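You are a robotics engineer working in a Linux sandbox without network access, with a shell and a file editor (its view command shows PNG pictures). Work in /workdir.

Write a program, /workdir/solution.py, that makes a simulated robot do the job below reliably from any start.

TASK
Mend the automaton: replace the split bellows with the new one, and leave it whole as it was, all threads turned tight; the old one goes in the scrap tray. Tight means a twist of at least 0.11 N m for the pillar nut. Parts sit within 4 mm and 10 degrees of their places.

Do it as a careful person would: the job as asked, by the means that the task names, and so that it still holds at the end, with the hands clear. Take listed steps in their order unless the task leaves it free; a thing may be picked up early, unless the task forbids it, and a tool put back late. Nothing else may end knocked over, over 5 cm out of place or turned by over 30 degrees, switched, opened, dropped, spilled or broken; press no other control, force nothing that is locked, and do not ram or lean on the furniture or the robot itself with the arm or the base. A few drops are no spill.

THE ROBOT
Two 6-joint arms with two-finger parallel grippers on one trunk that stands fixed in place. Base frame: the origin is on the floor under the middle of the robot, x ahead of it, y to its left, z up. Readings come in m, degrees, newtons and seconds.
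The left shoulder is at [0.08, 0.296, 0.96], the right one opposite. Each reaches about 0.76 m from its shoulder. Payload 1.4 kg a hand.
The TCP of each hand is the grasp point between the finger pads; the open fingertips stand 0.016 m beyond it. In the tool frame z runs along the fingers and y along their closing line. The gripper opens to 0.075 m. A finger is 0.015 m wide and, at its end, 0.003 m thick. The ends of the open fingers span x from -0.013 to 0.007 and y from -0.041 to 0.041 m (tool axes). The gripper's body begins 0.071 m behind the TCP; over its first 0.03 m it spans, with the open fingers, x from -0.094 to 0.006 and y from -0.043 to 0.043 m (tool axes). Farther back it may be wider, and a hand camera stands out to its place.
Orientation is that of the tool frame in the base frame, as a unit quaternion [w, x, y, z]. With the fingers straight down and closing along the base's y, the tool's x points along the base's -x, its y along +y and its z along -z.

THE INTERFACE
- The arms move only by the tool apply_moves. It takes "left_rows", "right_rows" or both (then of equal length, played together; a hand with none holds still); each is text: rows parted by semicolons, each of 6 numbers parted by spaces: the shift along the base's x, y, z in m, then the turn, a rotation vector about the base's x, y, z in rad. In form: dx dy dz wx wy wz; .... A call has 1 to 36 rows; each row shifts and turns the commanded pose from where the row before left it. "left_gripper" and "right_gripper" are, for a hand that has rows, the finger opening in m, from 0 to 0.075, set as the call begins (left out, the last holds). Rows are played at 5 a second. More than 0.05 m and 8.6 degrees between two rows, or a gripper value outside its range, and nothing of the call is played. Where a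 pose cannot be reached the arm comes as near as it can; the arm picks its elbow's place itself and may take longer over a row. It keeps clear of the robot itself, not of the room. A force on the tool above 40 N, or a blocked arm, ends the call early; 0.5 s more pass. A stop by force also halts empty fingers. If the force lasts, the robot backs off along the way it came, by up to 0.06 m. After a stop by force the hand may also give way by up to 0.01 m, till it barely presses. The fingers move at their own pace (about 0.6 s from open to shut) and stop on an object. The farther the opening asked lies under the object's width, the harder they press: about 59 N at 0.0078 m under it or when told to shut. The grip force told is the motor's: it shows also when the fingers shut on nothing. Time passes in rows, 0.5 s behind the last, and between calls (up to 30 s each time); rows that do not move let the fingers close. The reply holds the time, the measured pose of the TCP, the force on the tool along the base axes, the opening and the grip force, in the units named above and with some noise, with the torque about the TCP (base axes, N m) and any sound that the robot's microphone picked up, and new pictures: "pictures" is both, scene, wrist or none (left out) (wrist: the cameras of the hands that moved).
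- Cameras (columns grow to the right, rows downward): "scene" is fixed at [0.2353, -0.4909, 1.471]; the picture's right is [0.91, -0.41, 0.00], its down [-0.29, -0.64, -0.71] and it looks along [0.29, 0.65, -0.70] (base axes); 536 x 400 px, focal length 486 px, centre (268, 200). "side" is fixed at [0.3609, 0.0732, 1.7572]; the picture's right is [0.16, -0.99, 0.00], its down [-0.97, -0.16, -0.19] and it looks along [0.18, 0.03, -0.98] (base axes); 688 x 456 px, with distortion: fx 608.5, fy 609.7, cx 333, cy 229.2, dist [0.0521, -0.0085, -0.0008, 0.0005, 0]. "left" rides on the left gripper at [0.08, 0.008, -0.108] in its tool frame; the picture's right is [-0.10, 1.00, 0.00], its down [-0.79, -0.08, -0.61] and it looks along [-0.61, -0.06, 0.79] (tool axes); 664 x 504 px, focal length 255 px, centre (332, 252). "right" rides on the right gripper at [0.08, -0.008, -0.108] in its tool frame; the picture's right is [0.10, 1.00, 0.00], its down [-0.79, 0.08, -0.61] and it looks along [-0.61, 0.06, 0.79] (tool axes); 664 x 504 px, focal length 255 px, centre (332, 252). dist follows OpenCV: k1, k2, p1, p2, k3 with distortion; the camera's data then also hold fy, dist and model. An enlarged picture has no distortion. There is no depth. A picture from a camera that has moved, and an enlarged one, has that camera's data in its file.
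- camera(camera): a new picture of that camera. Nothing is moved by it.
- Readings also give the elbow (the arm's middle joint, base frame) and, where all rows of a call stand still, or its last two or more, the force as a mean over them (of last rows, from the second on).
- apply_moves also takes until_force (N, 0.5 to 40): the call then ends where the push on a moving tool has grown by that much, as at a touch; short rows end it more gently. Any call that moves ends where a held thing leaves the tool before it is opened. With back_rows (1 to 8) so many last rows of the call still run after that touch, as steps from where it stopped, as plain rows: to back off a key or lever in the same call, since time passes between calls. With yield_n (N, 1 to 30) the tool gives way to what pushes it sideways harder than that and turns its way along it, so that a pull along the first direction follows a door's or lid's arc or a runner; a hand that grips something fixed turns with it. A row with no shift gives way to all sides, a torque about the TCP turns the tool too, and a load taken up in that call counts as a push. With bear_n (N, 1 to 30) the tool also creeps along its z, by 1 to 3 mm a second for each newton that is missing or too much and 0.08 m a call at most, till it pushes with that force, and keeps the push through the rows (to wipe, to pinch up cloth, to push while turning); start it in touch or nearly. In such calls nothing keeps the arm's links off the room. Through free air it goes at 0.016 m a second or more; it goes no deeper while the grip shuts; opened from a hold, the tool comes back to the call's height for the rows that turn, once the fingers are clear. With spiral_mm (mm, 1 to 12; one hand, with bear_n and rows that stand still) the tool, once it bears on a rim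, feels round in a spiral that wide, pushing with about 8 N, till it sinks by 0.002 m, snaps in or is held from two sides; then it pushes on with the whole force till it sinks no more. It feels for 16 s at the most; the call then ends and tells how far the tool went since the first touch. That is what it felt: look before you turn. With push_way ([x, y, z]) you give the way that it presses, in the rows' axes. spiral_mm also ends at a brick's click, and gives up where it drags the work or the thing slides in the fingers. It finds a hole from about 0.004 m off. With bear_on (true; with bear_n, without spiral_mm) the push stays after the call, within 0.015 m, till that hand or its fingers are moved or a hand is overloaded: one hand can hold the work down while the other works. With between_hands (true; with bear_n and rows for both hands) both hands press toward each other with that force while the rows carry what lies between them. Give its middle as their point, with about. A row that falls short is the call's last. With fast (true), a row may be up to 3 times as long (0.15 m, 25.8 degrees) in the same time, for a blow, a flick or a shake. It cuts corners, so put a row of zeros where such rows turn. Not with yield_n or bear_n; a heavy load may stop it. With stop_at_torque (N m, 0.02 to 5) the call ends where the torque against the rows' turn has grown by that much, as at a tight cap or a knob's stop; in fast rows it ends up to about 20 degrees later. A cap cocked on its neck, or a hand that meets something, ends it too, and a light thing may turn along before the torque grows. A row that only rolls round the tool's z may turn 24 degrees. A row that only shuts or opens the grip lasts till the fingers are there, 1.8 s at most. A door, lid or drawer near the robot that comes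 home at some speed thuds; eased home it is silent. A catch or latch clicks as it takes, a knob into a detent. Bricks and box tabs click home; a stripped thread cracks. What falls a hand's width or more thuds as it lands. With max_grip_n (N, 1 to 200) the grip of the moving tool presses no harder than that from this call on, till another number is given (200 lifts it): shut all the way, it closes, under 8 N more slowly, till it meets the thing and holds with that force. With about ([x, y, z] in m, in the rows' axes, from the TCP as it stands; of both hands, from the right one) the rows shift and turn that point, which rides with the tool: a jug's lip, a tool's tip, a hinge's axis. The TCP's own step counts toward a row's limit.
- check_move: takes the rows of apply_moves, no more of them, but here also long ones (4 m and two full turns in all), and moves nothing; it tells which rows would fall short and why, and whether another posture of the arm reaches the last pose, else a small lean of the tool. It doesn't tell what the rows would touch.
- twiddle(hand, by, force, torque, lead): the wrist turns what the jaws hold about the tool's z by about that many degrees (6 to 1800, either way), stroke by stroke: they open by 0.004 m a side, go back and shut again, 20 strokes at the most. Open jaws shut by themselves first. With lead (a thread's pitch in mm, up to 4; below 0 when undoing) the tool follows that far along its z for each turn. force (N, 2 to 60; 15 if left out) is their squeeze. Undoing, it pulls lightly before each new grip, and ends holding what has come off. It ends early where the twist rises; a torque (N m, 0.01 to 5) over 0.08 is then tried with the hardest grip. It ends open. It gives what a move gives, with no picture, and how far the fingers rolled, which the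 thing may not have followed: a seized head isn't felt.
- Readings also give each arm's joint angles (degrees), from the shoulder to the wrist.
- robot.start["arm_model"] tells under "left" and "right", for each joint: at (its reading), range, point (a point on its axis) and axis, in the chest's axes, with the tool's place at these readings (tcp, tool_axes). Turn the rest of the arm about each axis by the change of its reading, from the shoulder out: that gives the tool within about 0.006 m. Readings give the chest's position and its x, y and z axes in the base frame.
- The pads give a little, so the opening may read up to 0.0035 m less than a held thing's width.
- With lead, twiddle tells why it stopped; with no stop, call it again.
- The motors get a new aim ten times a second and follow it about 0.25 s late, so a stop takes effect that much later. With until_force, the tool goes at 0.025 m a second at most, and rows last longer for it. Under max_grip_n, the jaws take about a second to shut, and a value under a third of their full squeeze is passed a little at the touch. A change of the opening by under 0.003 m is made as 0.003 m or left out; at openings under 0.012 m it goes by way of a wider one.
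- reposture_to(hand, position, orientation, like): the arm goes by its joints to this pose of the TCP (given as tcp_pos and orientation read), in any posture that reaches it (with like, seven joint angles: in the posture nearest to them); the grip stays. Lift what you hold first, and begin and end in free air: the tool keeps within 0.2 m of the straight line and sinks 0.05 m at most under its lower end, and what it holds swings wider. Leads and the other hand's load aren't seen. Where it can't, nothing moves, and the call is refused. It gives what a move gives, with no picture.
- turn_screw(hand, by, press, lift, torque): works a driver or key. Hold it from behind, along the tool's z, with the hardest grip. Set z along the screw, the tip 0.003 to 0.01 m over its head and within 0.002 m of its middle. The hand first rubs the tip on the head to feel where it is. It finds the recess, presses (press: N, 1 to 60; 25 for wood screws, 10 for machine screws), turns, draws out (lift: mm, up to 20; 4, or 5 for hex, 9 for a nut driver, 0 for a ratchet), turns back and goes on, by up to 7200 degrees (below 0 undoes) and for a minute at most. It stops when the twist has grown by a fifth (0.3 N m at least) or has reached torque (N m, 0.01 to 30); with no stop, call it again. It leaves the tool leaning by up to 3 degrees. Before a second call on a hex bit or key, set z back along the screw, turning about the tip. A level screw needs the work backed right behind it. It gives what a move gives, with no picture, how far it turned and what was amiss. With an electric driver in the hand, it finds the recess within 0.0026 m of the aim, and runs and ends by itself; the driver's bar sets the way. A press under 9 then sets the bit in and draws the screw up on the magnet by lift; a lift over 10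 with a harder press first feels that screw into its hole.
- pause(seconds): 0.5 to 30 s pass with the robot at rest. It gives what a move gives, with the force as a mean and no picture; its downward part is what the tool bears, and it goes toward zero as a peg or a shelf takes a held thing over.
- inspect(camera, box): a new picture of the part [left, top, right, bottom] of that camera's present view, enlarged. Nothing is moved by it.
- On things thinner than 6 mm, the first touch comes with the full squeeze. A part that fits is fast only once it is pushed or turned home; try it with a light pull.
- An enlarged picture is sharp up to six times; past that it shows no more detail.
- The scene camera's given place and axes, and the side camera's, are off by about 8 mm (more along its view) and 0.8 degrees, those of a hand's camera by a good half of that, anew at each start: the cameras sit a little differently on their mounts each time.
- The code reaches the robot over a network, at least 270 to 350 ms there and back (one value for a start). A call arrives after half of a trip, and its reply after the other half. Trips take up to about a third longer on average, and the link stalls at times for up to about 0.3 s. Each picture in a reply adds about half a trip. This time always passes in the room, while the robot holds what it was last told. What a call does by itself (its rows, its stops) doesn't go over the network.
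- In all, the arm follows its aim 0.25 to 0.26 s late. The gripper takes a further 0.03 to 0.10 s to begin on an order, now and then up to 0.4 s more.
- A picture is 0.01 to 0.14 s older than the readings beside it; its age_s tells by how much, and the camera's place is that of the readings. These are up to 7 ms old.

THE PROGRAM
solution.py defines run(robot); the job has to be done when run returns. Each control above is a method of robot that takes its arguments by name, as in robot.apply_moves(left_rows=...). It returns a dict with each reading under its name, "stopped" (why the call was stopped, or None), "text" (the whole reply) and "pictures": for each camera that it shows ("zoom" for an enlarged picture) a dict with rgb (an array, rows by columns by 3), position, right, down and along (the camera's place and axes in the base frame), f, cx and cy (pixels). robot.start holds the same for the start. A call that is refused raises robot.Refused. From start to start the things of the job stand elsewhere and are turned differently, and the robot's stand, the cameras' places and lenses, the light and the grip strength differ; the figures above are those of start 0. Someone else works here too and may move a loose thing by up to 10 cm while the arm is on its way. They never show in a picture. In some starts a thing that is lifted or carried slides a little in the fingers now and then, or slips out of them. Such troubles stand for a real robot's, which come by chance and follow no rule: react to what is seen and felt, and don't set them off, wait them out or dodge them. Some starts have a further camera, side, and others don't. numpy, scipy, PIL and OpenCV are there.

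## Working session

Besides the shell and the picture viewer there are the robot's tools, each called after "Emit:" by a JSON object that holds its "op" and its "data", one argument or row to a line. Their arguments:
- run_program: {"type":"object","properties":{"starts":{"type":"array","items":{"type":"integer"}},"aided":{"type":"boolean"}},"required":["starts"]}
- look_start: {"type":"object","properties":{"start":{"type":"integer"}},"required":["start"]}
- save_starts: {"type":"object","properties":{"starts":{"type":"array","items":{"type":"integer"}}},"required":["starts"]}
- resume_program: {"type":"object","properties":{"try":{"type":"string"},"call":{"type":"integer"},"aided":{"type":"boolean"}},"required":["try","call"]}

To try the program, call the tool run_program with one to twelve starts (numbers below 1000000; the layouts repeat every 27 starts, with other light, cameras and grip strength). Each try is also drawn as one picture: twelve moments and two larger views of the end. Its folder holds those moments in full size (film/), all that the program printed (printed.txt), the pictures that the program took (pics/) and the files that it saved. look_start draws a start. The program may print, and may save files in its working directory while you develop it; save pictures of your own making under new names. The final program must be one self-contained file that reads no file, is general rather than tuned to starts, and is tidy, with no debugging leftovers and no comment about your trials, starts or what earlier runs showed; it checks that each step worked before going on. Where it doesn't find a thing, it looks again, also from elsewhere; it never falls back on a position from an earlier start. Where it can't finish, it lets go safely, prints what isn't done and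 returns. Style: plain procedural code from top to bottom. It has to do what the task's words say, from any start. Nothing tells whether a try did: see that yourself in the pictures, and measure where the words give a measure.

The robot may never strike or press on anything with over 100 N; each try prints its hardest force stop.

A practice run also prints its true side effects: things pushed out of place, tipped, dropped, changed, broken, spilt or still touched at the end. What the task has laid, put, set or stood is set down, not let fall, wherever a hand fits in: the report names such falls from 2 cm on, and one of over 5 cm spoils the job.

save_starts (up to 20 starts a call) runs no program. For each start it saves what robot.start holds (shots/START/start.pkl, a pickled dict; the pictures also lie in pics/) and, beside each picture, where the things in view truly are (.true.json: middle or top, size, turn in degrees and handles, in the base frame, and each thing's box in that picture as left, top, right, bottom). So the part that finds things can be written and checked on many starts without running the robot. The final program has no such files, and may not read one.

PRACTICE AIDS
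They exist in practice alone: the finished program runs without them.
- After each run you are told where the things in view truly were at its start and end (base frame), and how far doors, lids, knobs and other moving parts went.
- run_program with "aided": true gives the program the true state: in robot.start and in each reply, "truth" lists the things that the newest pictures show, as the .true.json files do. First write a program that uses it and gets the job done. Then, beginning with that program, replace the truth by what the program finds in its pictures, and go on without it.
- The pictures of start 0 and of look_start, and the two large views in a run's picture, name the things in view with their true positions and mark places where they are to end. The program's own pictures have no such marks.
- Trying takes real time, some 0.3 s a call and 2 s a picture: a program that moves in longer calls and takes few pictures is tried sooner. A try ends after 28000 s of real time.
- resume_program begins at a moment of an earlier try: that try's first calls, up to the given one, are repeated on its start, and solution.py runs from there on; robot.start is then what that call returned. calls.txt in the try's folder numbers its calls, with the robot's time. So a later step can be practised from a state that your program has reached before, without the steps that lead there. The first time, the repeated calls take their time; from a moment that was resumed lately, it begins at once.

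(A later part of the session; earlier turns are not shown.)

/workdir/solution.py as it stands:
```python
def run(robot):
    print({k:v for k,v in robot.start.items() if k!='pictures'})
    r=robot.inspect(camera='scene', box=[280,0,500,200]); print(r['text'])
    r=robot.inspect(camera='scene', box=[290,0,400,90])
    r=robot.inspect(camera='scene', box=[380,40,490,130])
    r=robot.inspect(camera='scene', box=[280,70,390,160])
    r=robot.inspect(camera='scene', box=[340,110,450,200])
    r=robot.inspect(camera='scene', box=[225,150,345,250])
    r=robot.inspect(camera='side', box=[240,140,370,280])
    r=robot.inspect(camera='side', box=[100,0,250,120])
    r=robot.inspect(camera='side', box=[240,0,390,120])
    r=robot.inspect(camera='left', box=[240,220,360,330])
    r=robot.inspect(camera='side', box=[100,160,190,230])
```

View /workdir/dev/m_scene0.png

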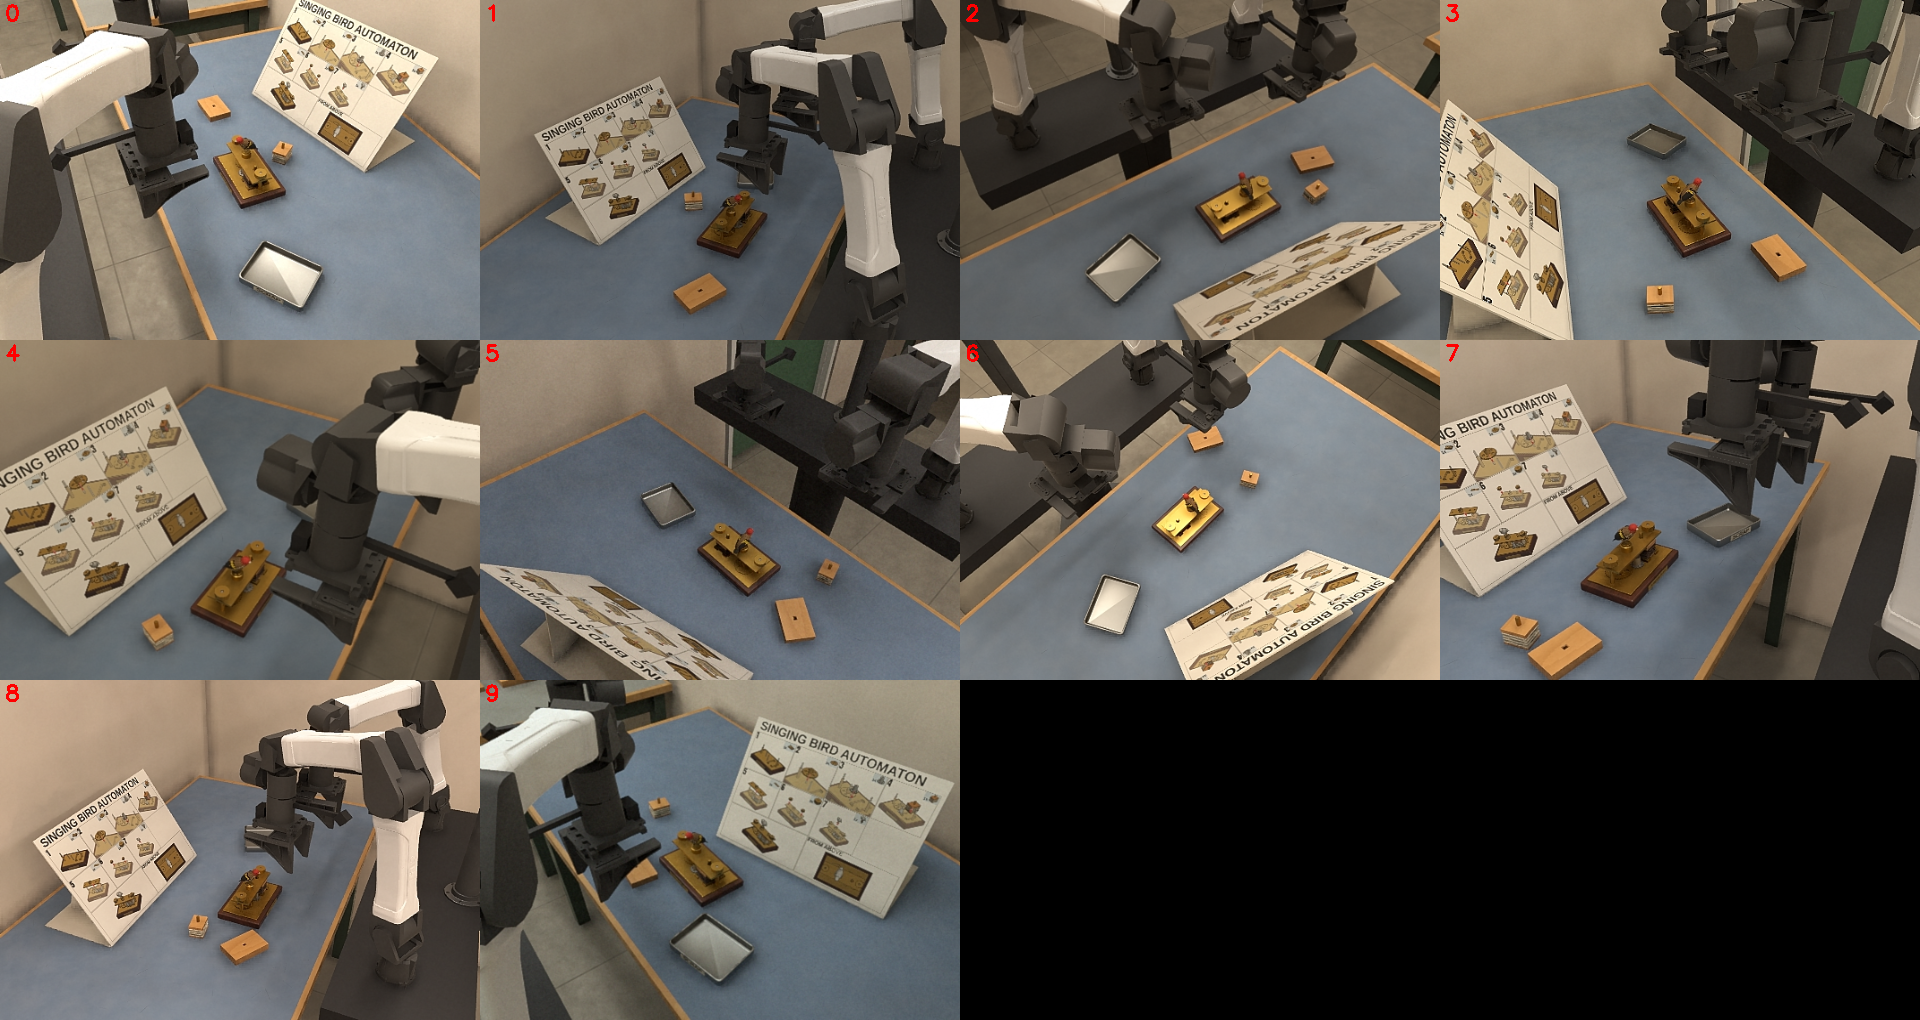

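View /workdir/dev/m_scene1.png

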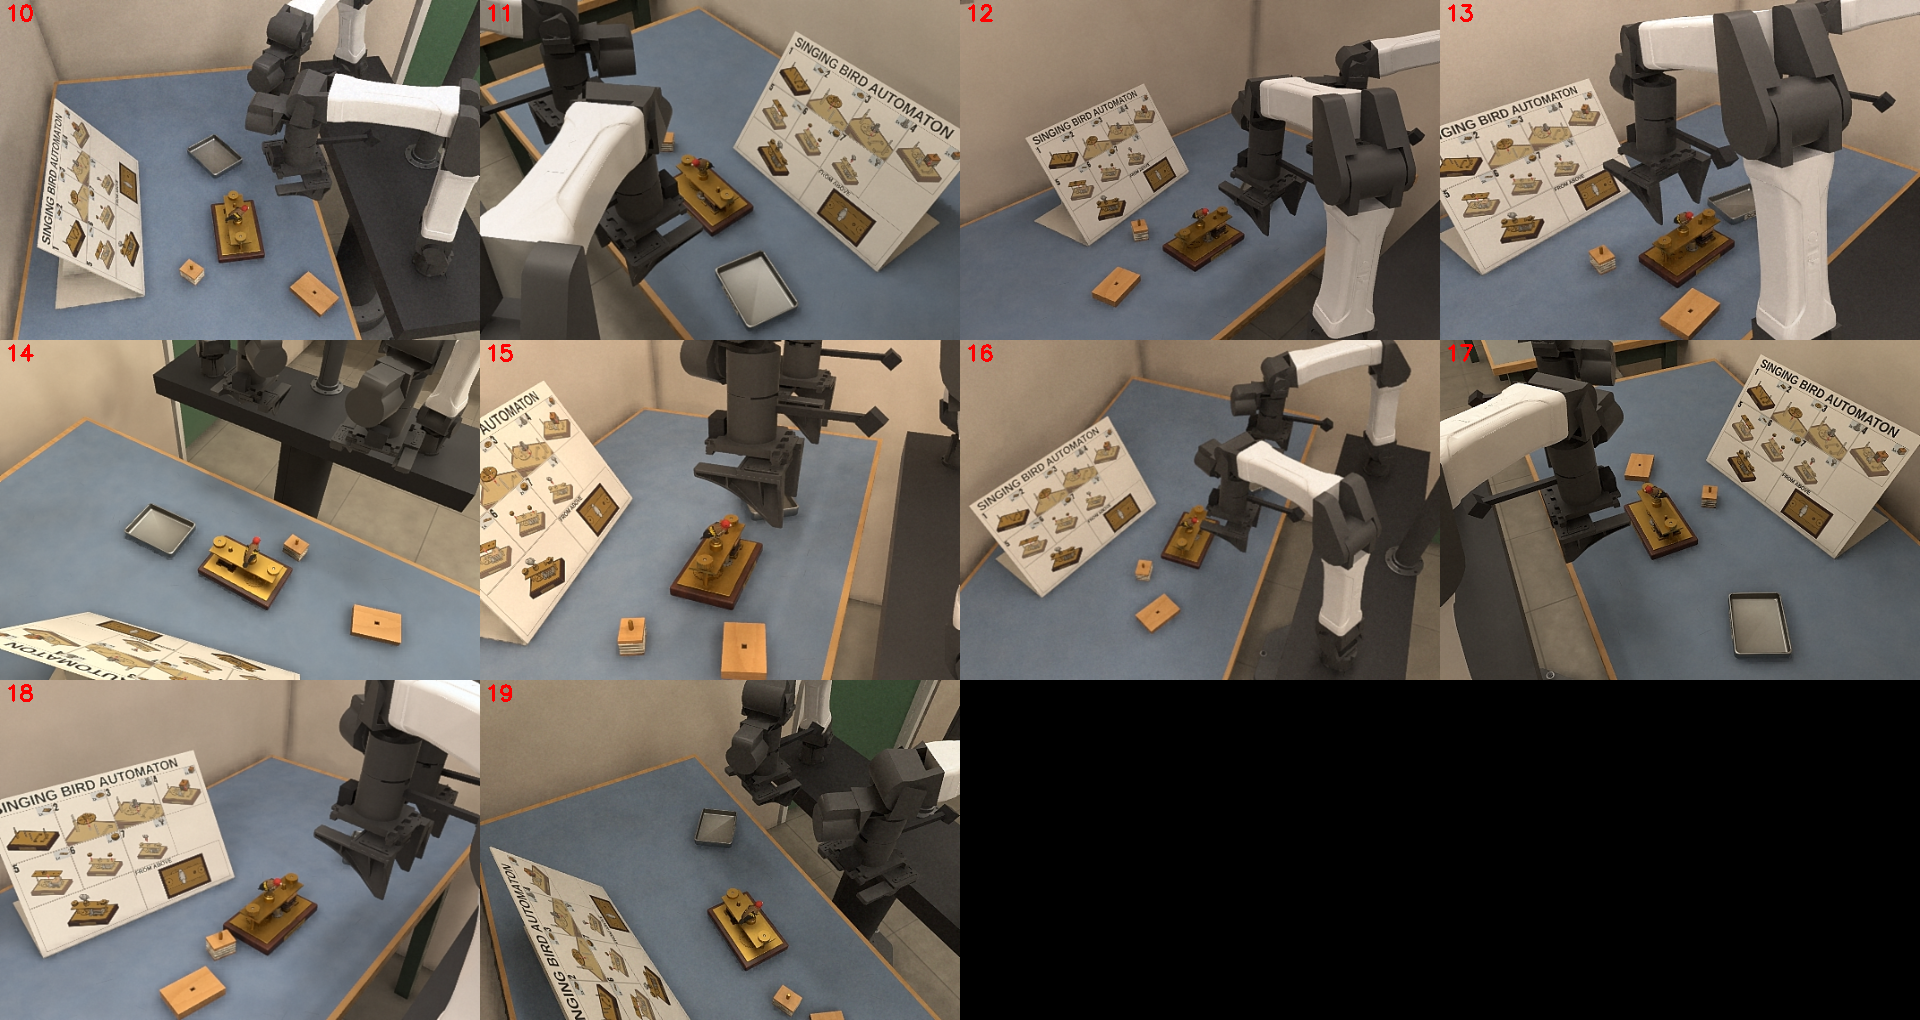

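View /workdir/dev/m_side0.png

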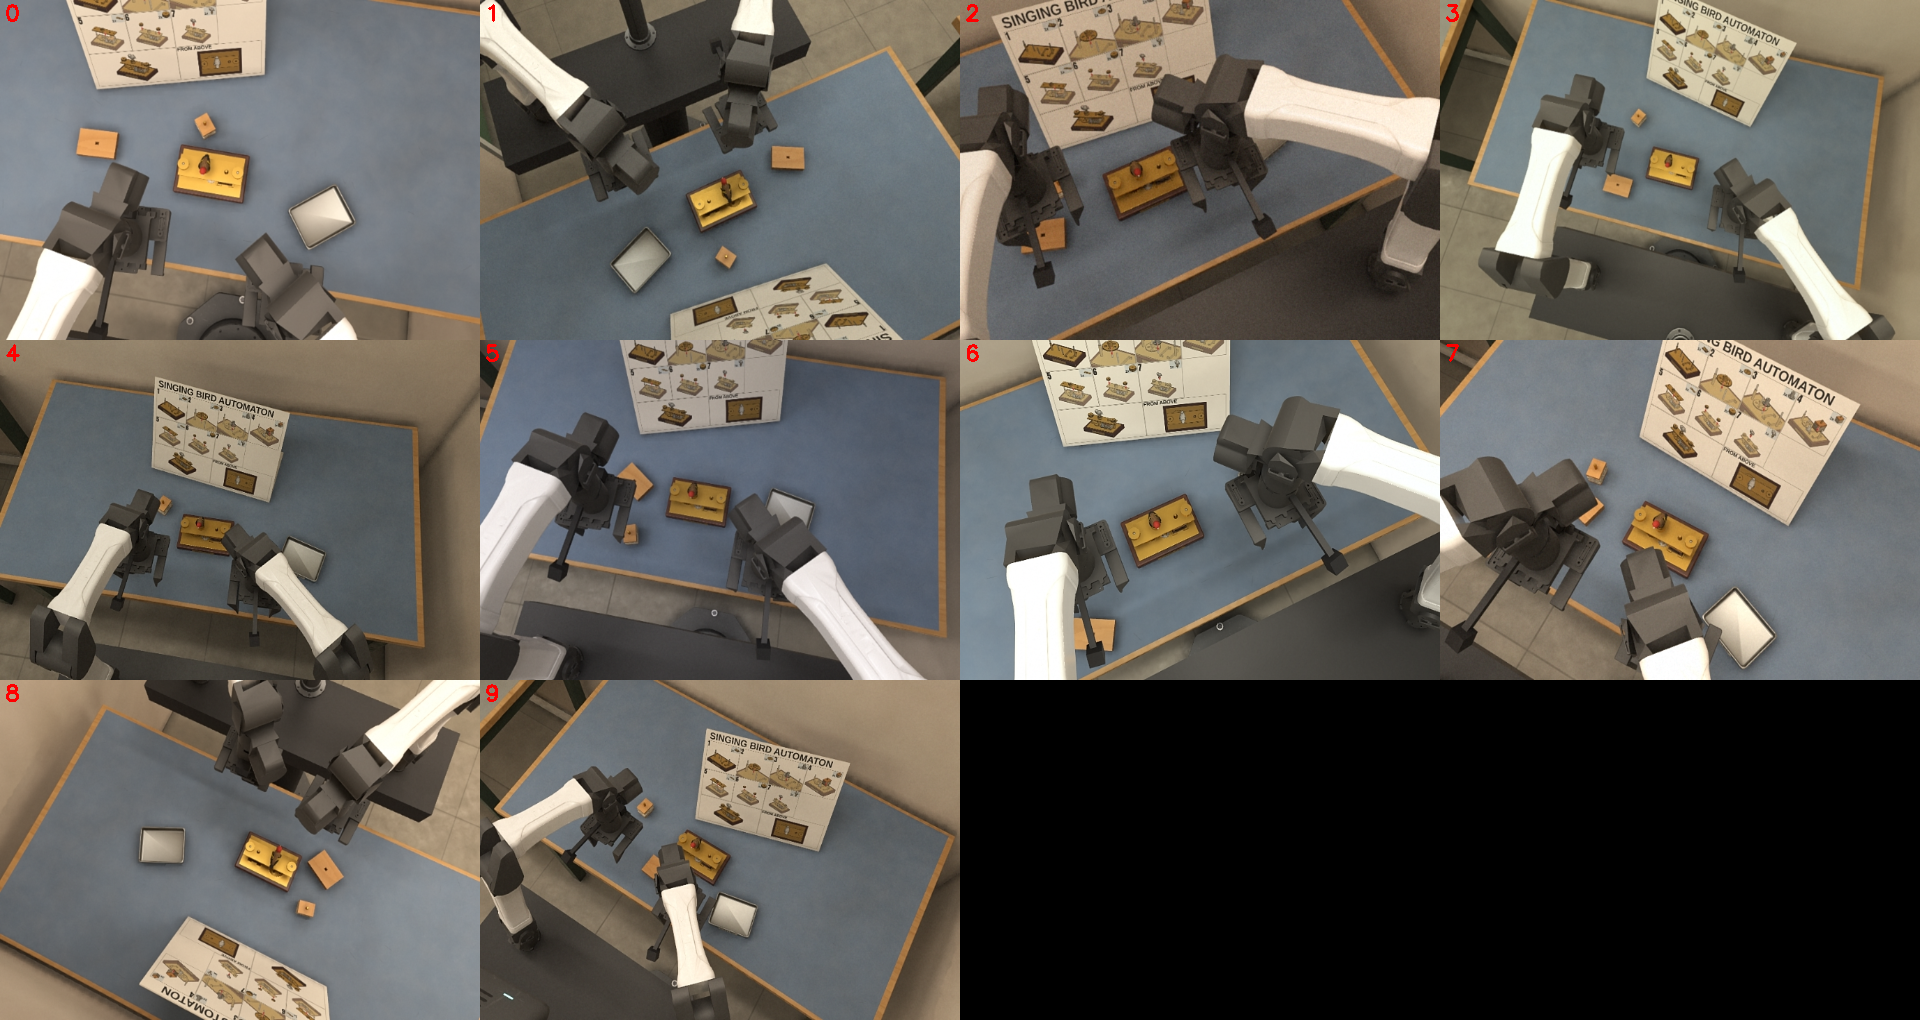

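```bash
cd /workdir
cat > dev/base0.py <<'EOF'
import numpy as np, cv2, pickle
from scipy.spatial.transform import Rotation as Rot

def quat(q): return Rot.from_quat([q[1],q[2],q[3],q[0]]).as_matrix()
def rv(v): return Rot.from_rotvec(v).as_matrix()
def logr(R): return Rot.from_matrix(R).as_rotvec()
DOWN=np.diag([-1.,1,-1])
def orient(yaw,tilt): return rv([0,0,np.radians(yaw)])@rv([0,-np.radians(tilt),0])@DOWN
S={}
def note(r):
    S['r']=r
    return r
def pose(h):
    r=S['r']; return np.array(r[h+'_tcp_pos']),quat(r[h+'_orientation'])
def rows(dp,dr,step=0.03,ang=7,tail=0):
    n=int(max(1,np.ceil(np.linalg.norm(dp)/step),np.ceil(np.degrees(np.linalg.norm(dr))/ang)))
    return ';'.join([' '.join('%.5f'%v for v in np.r_[dp,dr]/n)]*n+['0 0 0 0 0 0']*tail)
def move(robot,h,dp,dr=(0,0,0),step=0.03,ang=7,tail=0,grip=None,**kw):
    kw[h+'_rows']=rows(np.array(dp,float),np.array(dr,float),step,ang,tail)
    if grip is not None: kw[h+'_gripper']=grip
    return note(robot.apply_moves(**kw))
def goto(robot,h,p,R,**kw):
    p0,R0=pose(h)
    return move(robot,h,np.array(p)-p0,logr(R@R0.T),**kw)
def show(h,tag=''):
    r=S['r']; print(tag,r['time_s'],r[h+'_tcp_pos'],r[h+'_orientation'],r[h+'_joint angles'],'F',r[h+'_force'],r[h+'_torque'],r[h+'_finger_gap'],r[h+'_grasp_force'],r['stopped'])
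EOF
cat dev/base0.py > solution.py; cat >> solution.py <<'EOF'
def run(robot):
    note(robot.start); h='left'; show(h)
    for i in range(3):
        r=move(robot,h,[0,0,0]); show(h,'zero')
    print(r['text'])
    goto(robot,h,[0.43,0.12,0.93],orient(0,0)); show(h,'goto')
    for i in range(3):
        move(robot,h,[0,0,0]); show(h,'zero')
    for i in range(4):
        goto(robot,h,[0.43,0.12,0.93],orient(0,0)); show(h,'goto')
    for ax in range(3):
        for sg in (1,-1):
            for i in range(6):
                d=np.zeros(3); d[ax]=sg*0.001
                move(robot,h,d); show(h,'step %d %d'%(ax,sg))
    r=robot.camera(camera='left'); print(r.keys(), r['text'])
    r=robot.inspect(camera='left',box=[180,130,480,360]); print(r.keys(), r['text'], {k:v for k,v in r['pictures']['zoom'].items() if k!='rgb'})
    print(robot.check_move(left_rows='0.2 0 0 0 0 0')['text'])
EOF
```

```text
(no output)
```

Emit:
{"op": "run_program", "data": {
  "starts": [8]
}}

```text
start 8: the program ran to its end; ended at 52 s after 50 calls; force stops 0; side effects: none; picture: runs/003_start8/film.png
truly, at the start (base frame, m): great wheel middle [0.438, 0.12, 0.772], turned -90.0 degrees; song pinion middle [0.419, 0.088, 0.774], turned -90.0 degrees; new bellows middle [0.504, 0.235, 0.765], turned 10.0 degrees; top plate middle [0.43, 0.09, 0.809], turned -90.0 degrees; pillar nut middle [0.43, 0.152, 0.811], turned -90.0 degrees; pillar nut middle [0.43, 0.028, 0.811], turned -90.0 degrees; clockwork finch middle [0.431, 0.102, 0.837], turned -90.0 degrees; split bellows middle [0.43, 0.054, 0.789], turned -90.0 degrees; scrap top [0.521, -0.211, 0.744], turned -66.0 degrees; finch rest middle [0.381, 0.249, 0.749], turned -121.0 degrees; movement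 bed middle [0.43, 0.09, 0.779], turned -90.0 degrees; scrap tray middle [0.521, -0.211, 0.751], turned -66.0 degrees
truly, at the end (base frame, m): great wheel middle [0.438, 0.12, 0.772], turned -90.0 degrees; song pinion middle [0.419, 0.088, 0.774], turned -90.0 degrees; new bellows middle [0.504, 0.235, 0.765], turned 10.0 degrees; top plate middle [0.43, 0.09, 0.809], turned -90.0 degrees; pillar nut middle [0.43, 0.152, 0.811], turned -90.0 degrees; pillar nut middle [0.43, 0.028, 0.811], turned -90.0 degrees; clockwork finch middle [0.431, 0.102, 0.837], turned -90.0 degrees; split bellows middle [0.43, 0.054, 0.789], turned -90.0 degrees; scrap top [0.521, -0.211, 0.744], turned -66.0 degrees; movement bed middle [0.43, 0.09, 0.779], turned -90.0 degrees; finch rest middle [0.381, 0.249, 0.749], turned -121.0 degrees; automaton leaflet middle [0.756, 0.154, 0.873], turned -90.0 degrees; scrap tray middle [0.521, -0.211, 0.751], turned -66.0 degrees
0.1, 90.0, 23.6] F [-3.3, 1.6, -1.0] [0.03, -0.01, -0.02] 0.0751 0.0 None
step 2 1 39.9 [0.4307, 0.1201, 0.9354] [0.007, -0.001, 1.0, -0.002] [23.5, 42.2, 0.0, 56.9, 80.1, 90.0, 23.6] F [-2.7, 1.8, -0.9] [-0.03, -0.01, -0.01] 0.0751 0.0 None
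step 2 1 40.9 [0.4304, 0.1202, 0.9362] [0.006, -0.002, 1.0, -0.002] [23.5, 42.2, 0.0, 56.8, 80.3, 90.0, 23.6] F [-1.8, 1.4, -1.0] [-0.01, 0.0, -0.02] 0.0751 0.0 None
step 2 1 42.1 [0.4309, 0.1198, 0.9372] [0.006, -0.002, 1.0, -0.002] [23.5, 42.4, 0.0, 56.1, 80.8, 90.0, 23.6] F [-9.1, 4.6, -3.0] [0.01, -0.06, -0.02] 0.0751 0.1 None
step 2 1 43.2 [0.4306, 0.1199, 0.9385] [0.006, -0.001, 1.0, -0.002] [23.5, 42.4, 0.0, 55.8, 81.0, 90.0, 23.6] F [-4.5, 1.7, -2.5] [-0.04, -0.02, -0.01] 0.0751 0.0 None
step 2 1 44.2 [0.4314, 0.1209, 0.9398] [0.006, -0.003, 1.0, -0.003] [23.3, 42.4, 0.0, 55.5, 81.3, 90.0, 23.6] F [1.3, -1.4, -0.9] [0.0, -0.06, 0.05] 0.0751 0.1 None
step 2 -1 45.2 [0.4307, 0.1192, 0.9387] [0.006, -0.001, 1.0, -0.002] [23.6, 42.5, 0.0, 55.6, 81.2, 90.0, 23.7] F [-6.3, 4.0, -2.1] [-0.01, 0.0, -0.04] 0.0751 0.1 None
step 2 -1 46.3 [0.4308, 0.1197, 0.9368] [0.005, -0.002, 1.0, -0.002] [23.5, 42.5, 0.0, 56.1, 80.8, 90.0, 23.7] F [4.0, -2.1, 3.0] [0.03, 0.04, -0.05] 0.0751 0.0 None
step 2 -1 47.3 [0.4306, 0.1201, 0.935] [0.004, -0.002, 1.0, -0.002] [23.4, 42.5, 0.0, 56.4, 80.6, 90.0, 23.6] F [-1.0, 0.9, -0.3] [0.02, 0.02, 0.03] 0.0751 0.0 None
step 2 -1 48.4 [0.4305, 0.1196, 0.9351] [0.004, -0.002, 1.0, -0.002] [23.5, 42.5, 0.0, 56.4, 80.5, 90.0, 23.7] F [-0.3, -0.4, 0.4] [0.0, 0.02, 0.01] 0.0751 0.0 None
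step 2 -1 49.5 [0.4306, 0.1199, 0.9334] [0.003, -0.002, 1.0, -0.001] [23.5, 42.5, 0.0, 56.8, 80.2, 90.0, 23.7] F [1.6, -0.6, 1.3] [0.06, 0.05, 0.01] 0.0751 0.0 None
step 2 -1 50.5 [0.4306, 0.1196, 0.9332] [0.004, -0.002, 1.0, -0.002] [23.5, 42.5, 0.0, 56.8, 80.2, 90.0, 23.7] F [0.0, -0.4, 0.2] [0.02, 0.03, -0.02] 0.0751 0.0 None
dict_keys(['stopped', 'text', 'taken', 'pictures']) taken
dict_keys(['stopped', 'text', '2.19 times; it has an f, cx and cy of its own', 'pictures']) 2.19 times; it has an f, cx and cy of its own {'position': array([0.3499, 0.1268, 1.0408]), 'right': array([ 0.0945,  0.9955, -0.0017]), 'down': array([ 0.7821, -0.0732,  0.6188]), 'along': array([ 0.6159, -0.0598, -0.7856]), 'f': 558.1, 'cx': 336.4, 'cy': 267.3, 'age_s': 0.021}
left hand would fall short: row 1 (row 1: joint 4 at its end (1 is at the shoulder); short by 0.17 m and 0.0 degrees; no clear posture reaches the last pose from here)
```

```bash
cd /workdir; cat runs/003_start8/printed.txt | head -62 | cut -c1-200; ls runs/003_start8/pics
```

```text
 0.0 [0.2927, 0.167, 0.9809] [0.006, -0.001, 1.0, 0.005] [26.1, 7.2, 0.0, 96.5, 75.9, 90.8, 26.3] F [-0.5, 0.4, 0.7] [-0.01, 0.02, 0.01] 0.0751 0.2 None
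zero 0.9 [0.2927, 0.1671, 0.9808] [0.006, -0.001, 1.0, 0.005] [26.1, 7.2, 0.0, 96.5, 75.9, 90.8, 26.3] F [-0.3, -0.4, 0.3] [0.01, -0.01, -0.02] 0.0751 0.2 None
zero 1.9 [0.2927, 0.1671, 0.9808] [0.006, -0.001, 1.0, 0.005] [26.1, 7.2, 0.0, 96.5, 75.9, 90.8, 26.3] F [0.3, -0.7, -0.1] [-0.01, 0.0, 0.0] 0.0751 0.0 None
zero 3.0 [0.2927, 0.1671, 0.9808] [0.006, -0.001, 1.0, 0.005] [26.1, 7.2, 0.0, 96.5, 75.9, 90.8, 26.3] F [-0.9, 0.0, -0.7] [-0.06, -0.03, -0.01] 0.0751 0.1 None
time_s: 3.0
left_tcp_pos: [0.2927, 0.1671, 0.9808]
left_orientation: [0.006, -0.001, 1.0, 0.005]
left_force: [-0.9, 0.0, -0.7]
left_mean force: [-0.05, -0.11, 0.11]
left_torque: [-0.06, -0.03, -0.01]
left_finger_gap: 0.0751
left_grasp_force: 0.1
left_joint angles: [26.1, 7.2, 0.0, 96.5, 75.9, 90.8, 26.3]
left_elbow: [0.108, 0.277, 1.2219]
right_tcp_pos: [0.2693, -0.0419, 0.9809]
right_orientation: [-0.001, 0.0, 1.0, 0.002]
right_force: [-0.7, -0.3, 0.0]
right_mean force: [0.31, 0.2, -0.05]
right_torque: [-0.01, 0.02, 0.0]
right_finger_gap: 0.0751
right_grasp_force: 0.1
right_joint angles: [45.4, 19.8, 0.0, 81.0, 79.1, 89.8, 45.5]
right_elbow: [0.1371, -0.222, 1.208]
left joints allow a turn about the tool's z of: [70.0, -90.0]
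chest position: [0.0001, 0.0001, 0.9602]
chest axes: [[1.0, 0.0, 0.0], [0.0, 1.0, 0.0], [0.0, 0.0, 1.0]]
goto 5.1 [0.4296, 0.1185, 0.931] [0.007, -0.002, 1.0, 0.001] [23.8, 42.1, 0.0, 58.0, 79.2, 90.4, 24.0] F [-9.3, 3.7, -2.1] [0.01, -0.05, 0.01] 0.0751 0.1 None
zero 6.2 [0.4298, 0.1186, 0.9312] [0.007, -0.003, 1.0, 0.0] [23.8, 42.1, 0.0, 58.0, 79.2, 90.4, 24.0] F [-3.1, 1.3, -1.5] [0.01, -0.09, 0.01] 0.0751 0.0 None
zero 7.2 [0.4298, 0.1186, 0.9312] [0.007, -0.003, 1.0, 0.0] [23.8, 42.1, 0.0, 58.0, 79.2, 90.4, 24.0] F [-3.0, 0.2, -1.1] [-0.02, -0.01, 0.0] 0.0751 0.1 None
zero 8.3 [0.4298, 0.1186, 0.9312] [0.007, -0.003, 1.0, 0.0] [23.8, 42.1, 0.0, 58.0, 79.2, 90.4, 24.0] F [-3.4, 1.2, -0.5] [0.0, -0.11, 0.03] 0.0751 0.1 None
goto 9.4 [0.4286, 0.1205, 0.9292] [-0.005, 0.003, 1.0, 0.0] [23.5, 43.2, 0.0, 56.8, 80.5, 89.8, 23.1] F [2.3, -0.1, -0.9] [0.03, -0.05, -0.04] 0.0751 0.0 None
goto 10.4 [0.4322, 0.1199, 0.9306] [0.0, 0.003, 1.0, -0.001] [23.4, 43.5, 0.0, 55.7, 80.7, 89.9, 23.1] F [8.9, -3.9, 1.9] [-0.03, 0.07, -0.03] 0.0751 0.0 None
goto 11.5 [0.4292, 0.1218, 0.9268] [-0.006, -0.001, 1.0, 0.001] [23.3, 43.3, 0.0, 57.1, 80.2, 89.9, 23.4] F [8.1, -4.0, 1.8] [0.0, 0.04, 0.03] 0.0751 0.1 None
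goto 12.6 [0.4292, 0.1204, 0.9294] [-0.002, 0.0, 1.0, 0.002] [23.5, 43.0, 0.0, 57.0, 80.3, 90.1, 23.5] F [-2.2, 1.2, -1.7] [-0.04, 0.04, -0.03] 0.0751 0.1 None
step 0 1 13.6 [0.4319, 0.1194, 0.9329] [0.004, 0.0, 1.0, -0.001] [23.5, 42.9, 0.0, 56.2, 80.4, 90.1, 23.5] F [-1.7, 1.6, -1.0] [0.01, -0.02, -0.02] 0.0751 0.0 None
step 0 1 14.6 [0.4321, 0.1197, 0.9337] [0.004, -0.001, 1.0, -0.001] [23.5, 43.0, 0.0, 56.0, 80.5, 90.1, 23.5] F [-8.8, 4.0, -3.2] [-0.06, -0.1, -0.01] 0.0751 0.1 None
step 0 1 15.6 [0.4341, 0.1195, 0.9325] [0.006, -0.002, 1.0, -0.003] [23.3, 43.2, 0.0, 55.7, 80.3, 90.0, 23.5] F [5.7, -2.2, 2.0] [0.04, 0.04, 0.03] 0.0751 0.2 None
step 0 1 16.7 [0.4338, 0.1195, 0.9322] [0.005, -0.001, 1.0, -0.002] [23.4, 43.3, 0.0, 55.7, 80.4, 90.0, 23.5] F [1.4, -0.9, 0.1] [-0.01, 0.0, -0.04] 0.0751 0.0 None
step 0 1 17.8 [0.435, 0.1188, 0.9335] [0.007, -0.001, 1.0, -0.003] [23.4, 43.6, 0.0, 54.9, 80.7, 90.0, 23.5] F [-2.5, 2.3, -0.9] [-0.03, -0.02, -0.02] 0.0751 0.0 None
step 0 1 18.9 [0.4363, 0.1186, 0.9338] [0.007, -0.002, 1.0, -0.003] [23.3, 43.9, 0.0, 54.3, 81.0, 90.0, 23.5] F [-2.2, -0.1, -0.7] [0.01, -0.02, -0.02] 0.0751 0.0 None
step 0 -1 20.0 [0.435, 0.1188, 0.932] [0.004, -0.001, 1.0, -0.002] [23.4, 43.9, 0.0, 54.8, 80.8, 90.0, 23.5] F [-4.6, 1.9, -1.5] [0.01, -0.02, 0.02] 0.0751 0.0 None
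step 0 -1 21.0 [0.4339, 0.1191, 0.9313] [0.003, -0.001, 1.0, -0.001] [23.4, 43.8, 0.0, 55.1, 80.8, 90.0, 23.5] F [4.4, -1.8, 0.4] [0.01, 0.03, -0.03] 0.0751 0.2 None
step 0 -1 22.1 [0.4327, 0.1189, 0.9313] [0.002, -0.001, 1.0, 0.0] [23.5, 43.7, 0.0, 55.4, 80.8, 90.0, 23.6] F [5.7, -2.3, 1.7] [0.03, 0.01, -0.01] 0.0751 0.0 None
step 0 -1 23.1 [0.432, 0.1195, 0.9311] [0.001, -0.001, 1.0, 0.0] [23.5, 43.4, 0.0, 55.9, 80.6, 90.0, 23.6] F [2.9, -0.7, 0.0] [-0.01, 0.0, 0.0] 0.0751 0.1 None
step 0 -1 24.2 [0.4308, 0.1199, 0.9309] [0.001, -0.001, 1.0, 0.0] [23.5, 43.1, 0.0, 56.5, 80.4, 90.0, 23.6] F [3.2, -0.5, 0.8] [0.03, 0.04, 0.0] 0.0751 0.0 None
step 0 -1 25.2 [0.4304, 0.1207, 0.9304] [0.001, -0.003, 1.0, 0.0] [23.4, 42.8, 0.0, 57.1, 80.0, 90.0, 23.7] F [10.0, -4.8, 1.7] [0.06, 0.08, 0.02] 0.0751 0.1 None
step 1 1 26.3 [0.4296, 0.1199, 0.9301] [0.0, -0.001, 1.0, 0.0] [23.5, 42.8, 0.0, 57.2, 80.0, 90.0, 23.7] F [2.3, -1.2, 1.0] [0.01, 0.04, 0.0] 0.0751 0.0 None
step 1 1 27.3 [0.4297, 0.121, 0.9296] [0.0, -0.002, 1.0, 0.0] [23.4, 42.6, 0.0, 57.7, 79.8, 90.0, 23.6] F [4.2, -1.5, 1.3] [0.02, 0.0, -0.04] 0.0751 0.0 None
step 1 1 28.4 [0.429, 0.1219, 0.9296] [0.001, -0.002, 1.0, 0.0] [23.3, 42.3, 0.0, 58.1, 79.5, 90.0, 23.6] F [3.1, -2.0, 1.4] [0.0, 0.02, 0.03] 0.0751 0.2 None
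step 1 1 29.4 [0.4286, 0.1224, 0.9294] [0.001, -0.002, 1.0, 0.0] [23.3, 42.1, 0.0, 58.5, 79.3, 90.0, 23.5] F [3.9, -1.7, 1.4] [0.0, 0.02, -0.01] 0.0751 0.0 None
step 1 1 30.5 [0.4288, 0.1234, 0.929] [0.0, -0.002, 1.0, 0.0] [23.2, 42.1, 0.0, 58.5, 79.3, 90.1, 23.4] F [0.6, -1.0, -0.7] [-0.02, 0.06, 0.03] 0.0751 0.0 None
step 1 1 31.5 [0.4295, 0.1245, 0.93] [0.002, -0.002, 1.0, 0.0] [23.0, 42.0, 0.0, 58.6, 79.3, 90.1, 23.2] F [9.4, -5.4, 1.2] [0.02, 0.08, 0.1] 0.0751 0.0 None
step 1 -1 32.5 [0.4279, 0.123, 0.93] [0.001, 0.0, 1.0, 0.0] [23.3, 41.9, 0.0, 58.7, 79.4, 90.1, 23.3] F [-1.1, 0.6, -2.7] [-0.02, -0.03, -0.05] 0.0751 0.1 None
step 1 -1 33.6 [0.4286, 0.1237, 0.9299] [0.001, -0.002, 1.0, 0.0] [23.1, 41.9, 0.0, 58.7, 79.3, 90.1, 23.3] F [-1.3, 0.2, -1.5] [-0.03, -0.01, 0.0] 0.0751 0.1 None
step 1 -1 34.6 [0.4302, 0.1215, 0.9325] [0.006, 0.0, 1.0, -0.002] [23.3, 41.9, 0.0, 58.1, 79.3, 90.0, 23.3] F [5.2, -2.2, 0.0] [0.0, -0.03, -0.08] 0.0751 0.2 None
step 1 -1 35.7 [0.4304, 0.1214, 0.933] [0.006, -0.001, 1.0, -0.002] [23.3, 41.9, 0.0, 57.9, 79.5, 90.0, 23.4] F [-2.6, 1.4, -1.7] [0.03, 0.01, -0.03] 0.0751 0.1 None
step 1 -1 36.7 [0.4302, 0.1214, 0.9331] [0.006, -0.001, 1.0, -0.003] [23.3, 41.9, 0.0, 57.9, 79.4, 90.0, 23.4] F [-2.6, 0.9, -1.2] [-0.03, -0.04, 0.0] 0.0751 0.0 None
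step 1 -1 37.8 [0.431, 0.1209, 0.9337] [0.007, -0.002, 1.0, -0.002] [23.4, 42.1, 0.0, 57.4, 79.7, 90.0, 23.6] F [-9.6, 4.8, -2.0] [0.0, -0.03, 0.01] 0.0751 0.1 None
step 2 1 38.8 [0.4306, 0.1201, 0.9354] [0.007, -0.001, 1.0, -0.002] [23.5, 42.2, 0.0, 56.9, 80.1, 90.0, 23.6] F [-3.3, 1.6, -1.0] [0.03, -0.01, -0.02] 0.0751 0.0 None
step 2 1 39.9 [0.4307, 0.1201, 0.9354] [0.007, -0.001, 1.0, -0.002] [23.5, 42.2, 0.0, 56.9, 80.1, 90.0, 23.6] F [-2.7, 1.8, -0.9] [-0.03, -0.01, -0.01] 0.0751 0.0 None
step 2 1 40.9 [0.4304, 0.1202, 0.9362] [0.006, -0.002, 1.0, -0.002] [23.5, 42.2, 0.0, 56.8, 80.3, 90.0, 23.6] F [-1.8, 1.4, -1.0] [-0.01, 0.0, -0.02] 0.0751 0.0 None
step 2 1 42.1 [0.4309, 0.1198, 0.9372] [0.006, -0.002, 1.0, -0.002] [23.5, 42.4, 0.0, 56.1, 80.8, 90.0, 23.6] F [-9.1, 4.6, -3.0] [0.01, -0.06, -0.02] 0.0751 0.1 None
000_left.json
000_left.png
000_right.json
000_right.png
000_scene.json
000_scene.png
000_side.json
000_side.png
057_left.json
057_left.png
058_zoom.json
058_zoom.png
```

View /workdir/runs/003_start8/pics/002_zoom.png

```text
The path /workdir/runs/003_start8/pics/002_zoom.png does not exist. Please provide a valid path.
```

View /workdir/runs/003_start8/pics/057_left.png

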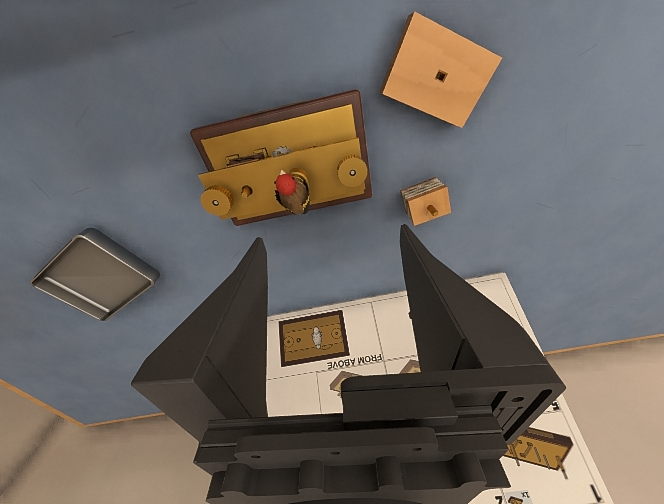

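View /workdir/runs/003_start8/pics/058_zoom.png

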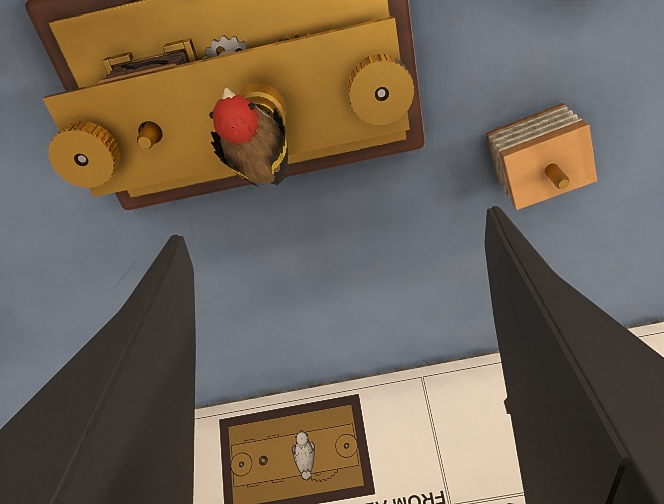

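```bash
cd /workdir; cat > dev/kin.py <<'EOF'
import pickle, numpy as np, sys
sys.path.insert(0,'/workdir/dev')
from base0 import *
st=pickle.load(open('/workdir/shots/0/start.pkl','rb'))
AM=st['arm_model']; CH=np.array(st['chest position'])
IDX=[0,1,3,4,5,6]
def fk(h,q,jac=False):
    m=AM[h]; R=np.eye(3); t=np.zeros(3); ax=[];pt=[]
    for k,i in enumerate(IDX):
        a=np.array(m['axis'][i]); a/=np.linalg.norm(a); p=np.array(m['point'][i])
        ax.append(R@a); pt.append(R@p+t+CH)
        Ri=rv(a*np.radians(q[k]-m['at'][i]))
        t=t+R@(p-Ri@p); R=R@Ri
    P=R@np.array(m['tcp'])+t+CH; T=R@np.array(m['tool_axes']).T
    if jac: return P,T,np.array([np.r_[np.cross(a,P-p),a] for a,p in zip(ax,pt)]).T,pt
    return P,T
def ik(h,P,T,q=None):
    m=AM[h]; lim=np.array(m['range'])[IDX]
    if q is None: q=np.array(m['at'])[IDX]
    q=q.copy()
    for it in range(60):
        p,R,J,_=fk(h,q,True)
        e=np.r_[P-p,logr(T@R.T)]
        if np.abs(e).max()<1e-4: break
        dq=np.degrees(np.linalg.solve(J.T@J+1e-5*np.eye(6),J.T@e))
        dq*=min(1,20/np.abs(dq).max())
        q=np.clip(q+dq,lim[:,0],lim[:,1])
    return q,np.linalg.norm(e[:3])+0.1*np.linalg.norm(e[3:])
if __name__=='__main__':
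    for tilt in (0,10,20,30):
      print('tilt',tilt)
      for P in [(.43,.202),(.43,.078),(.43,-.022),(.48,.152),(.48,.028),(.48,-.022),(.53,.202),(.53,.102),(.53,.078),(.53,.028),(.53,-.022)]:
        s=''
        for h in ('left','right'):
            s+=h[0]+' '
            for yaw in range(-150,151,10):
                q,e=ik(h,np.r_[P,0.812],orient(yaw,tilt))
                s+=('0' if yaw==0 else '#') if e<5e-4 and q[2]>16 else '.'
            s+='  '
        print('%-14s'%(P,),s)
EOF
python3 dev/kin.py
```

```text
tilt 0
(0.43, 0.202)  l ..#############0##########.....  r ...............................  
(0.43, 0.078)  l ###############0#########......  r ........###..................##  
(0.43, -0.022) l ########.......0########.......  r .......########0###############  
(0.48, 0.152)  l .##############0##########.....  r ...............................  
(0.48, 0.028)  l #######...........######.......  r .......##....................##  
(0.48, -0.022) l ##...................###.......  r .......######............######  
(0.53, 0.202)  l ..#############0###########....  r ...............................  
(0.53, 0.102)  l .#####..............#####......  r ...............................  
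(0.53, 0.078)  l .####................####......  r ...............................  
(0.53, 0.028)  l #.......................#......  r ...............................  
(0.53, -0.022) l ...............................  r ......#.......................#  
tilt 10
(0.43, 0.202)  l ..#############0##########.....  r ...............................  
(0.43, 0.078)  l ###############0########.......  r ...............................  
(0.43, -0.022) l ###############0#######........  r .......########0###############  
(0.48, 0.152)  l ..#############0##########.....  r ...............................  
(0.48, 0.028)  l ###############0########.......  r ...............................  
(0.48, -0.022) l ...............................  r .......########0###############  
(0.53, 0.202)  l ..#############0##########.....  r ...............................  
(0.53, 0.102)  l .##############0#########......  r ...............................  
(0.53, 0.078)  l .##############0#########......  r ...............................  
(0.53, 0.028)  l ...............................  r ...............................  
(0.53, -0.022) l ...............................  r ...............................  
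tilt 20
(0.43, 0.202)  l ...############0#########......  r ...............................  
(0.43, 0.078)  l .##############0########.......  r ...........####0#############..  
(0.43, -0.022) l ###############0#######........  r ........#######0###############  
(0.48, 0.152)  l ..#############0#########......  r ...............................  
(0.48, 0.028)  l .##############0########.......  r ...........####0###########....  
(0.48, -0.022) l ...############0####...........  r .......########0##############.  
(0.53, 0.202)  l ...############0##########.....  r ...............................  
(0.53, 0.102)  l ..#############0########.......  r ...............................  
(0.53, 0.078)  l ...############0#######........  r ...............................  
(0.53, 0.028)  l ......#########0###............  r ...............................  
(0.53, -0.022) l ...............................  r ............###0#########......  
tilt 30
(0.43, 0.202)  l ...############0#########......  r ...............................  
(0.43, 0.078)  l .##############0#######........  r ...........####0#############..  
(0.43, -0.022) l .##############0######.........  r ........#######0##############.  
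(0.48, 0.152)  l ...############0#########......  r ...............................  
(0.48, 0.028)  l ..#############0######.........  r ...........####0############...  
(0.48, -0.022) l ...############0####...........  r .........######0#############..  
(0.53, 0.202)  l ...############0#########......  r ...............................  
(0.53, 0.102)  l ....###########0#######........  r ...............................  
(0.53, 0.078)  l ....###########0######.........  r .................#####.........  
(0.53, 0.028)  l .....##########0####...........  r .............##0#########......  
(0.53, -0.022) l ......#########0##.............  r ...........####0##########.....  
```

```bash
cd /workdir; cat >> dev/base0.py <<'EOF'
CMD={}
LOG=[]
def begin(robot):
    note(robot.start)
    for h in ('left','right'): CMD[h]=pose(h)
def go(robot,h,p,R,**kw):
    p0,R0=CMD[h]
    r=move(robot,h,np.array(p)-p0,logr(R@R0.T),**kw)
    CMD[h]=(np.array(p,float),R) if not r['stopped'] else pose(h)
    if r['stopped']: print('STOP',r['stopped'])
    return r
def proj(pic,P):
    d=np.asarray(P)-pic['position']; z=d@pic['along']
    return np.stack([pic['cx']+pic['f']*(d@pic['right'])/z,pic['cy']+pic['f']*(d@pic['down'])/z],-1)
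def snap(robot,h,tag,box=None):
    r=robot.inspect(camera=h,box=[int(v) for v in box]) if box is not None else robot.camera(camera=h)
    pic=r['pictures']['zoom' if box is not None else h]
    LOG.append(dict(tag=tag,h=h,pic=pic,box=box,truth=r.get('truth'),read={k:v for k,v in S['r'].items() if k not in('pictures','truth','arm_model')}))
    return pic
def boxat(pic,P,w):
    u=proj(pic,P); hh=w*504/664
    l=np.clip(u[0]-w/2,0,664-w); t=np.clip(u[1]-hh/2,0,504-hh)
    return [l,t,l+w,t+hh]
def thing(robot,n): return [t for t in robot.start['truth'] if t['name']==n and 'centre' in t][0]
def dump(): pickle.dump(LOG,open('log.pkl','wb'))
EOF
cat dev/base0.py > solution.py; cat >> solution.py <<'EOF'
def run(robot):
    begin(robot); h='left'
    B=np.array(thing(robot,'movement bed')['centre']); B[2]=0.74
    for d,yaw,tilt in [((-.02,0,.17),0,20),((0,0,.17),0,0),((-.02,0,.17),-45,20),((-.02,0,.17),30,20),((-.02,0,.17),0,40),((-.02,0,.17),-80,20),((-.05,0.0,.17),60,20),((-.09,0,.17),0,25),((-.10,0,.08),0,25),((-.10,0,.08),0,45),((-.10,-.04,.06),0,45),((-.10,-.04,.17),0,25)]:
        go(robot,h,B+d,orient(yaw,tilt),tail=2); show(h,str((d,yaw,tilt)))
        pic=snap(robot,h,'full')
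        snap(robot,h,'bed',boxat(pic,B+[0,0,.04],300))
    for g in (0.075,0.05,0.025,0.0):
        move(robot,h,[0,0,0],grip=g,tail=4); show(h,'grip')
        snap(robot,h,'grip')
        snap(robot,h,'gripzoom',[232,180,432,332])
    dump()
EOF
```

```text
(no output)
```

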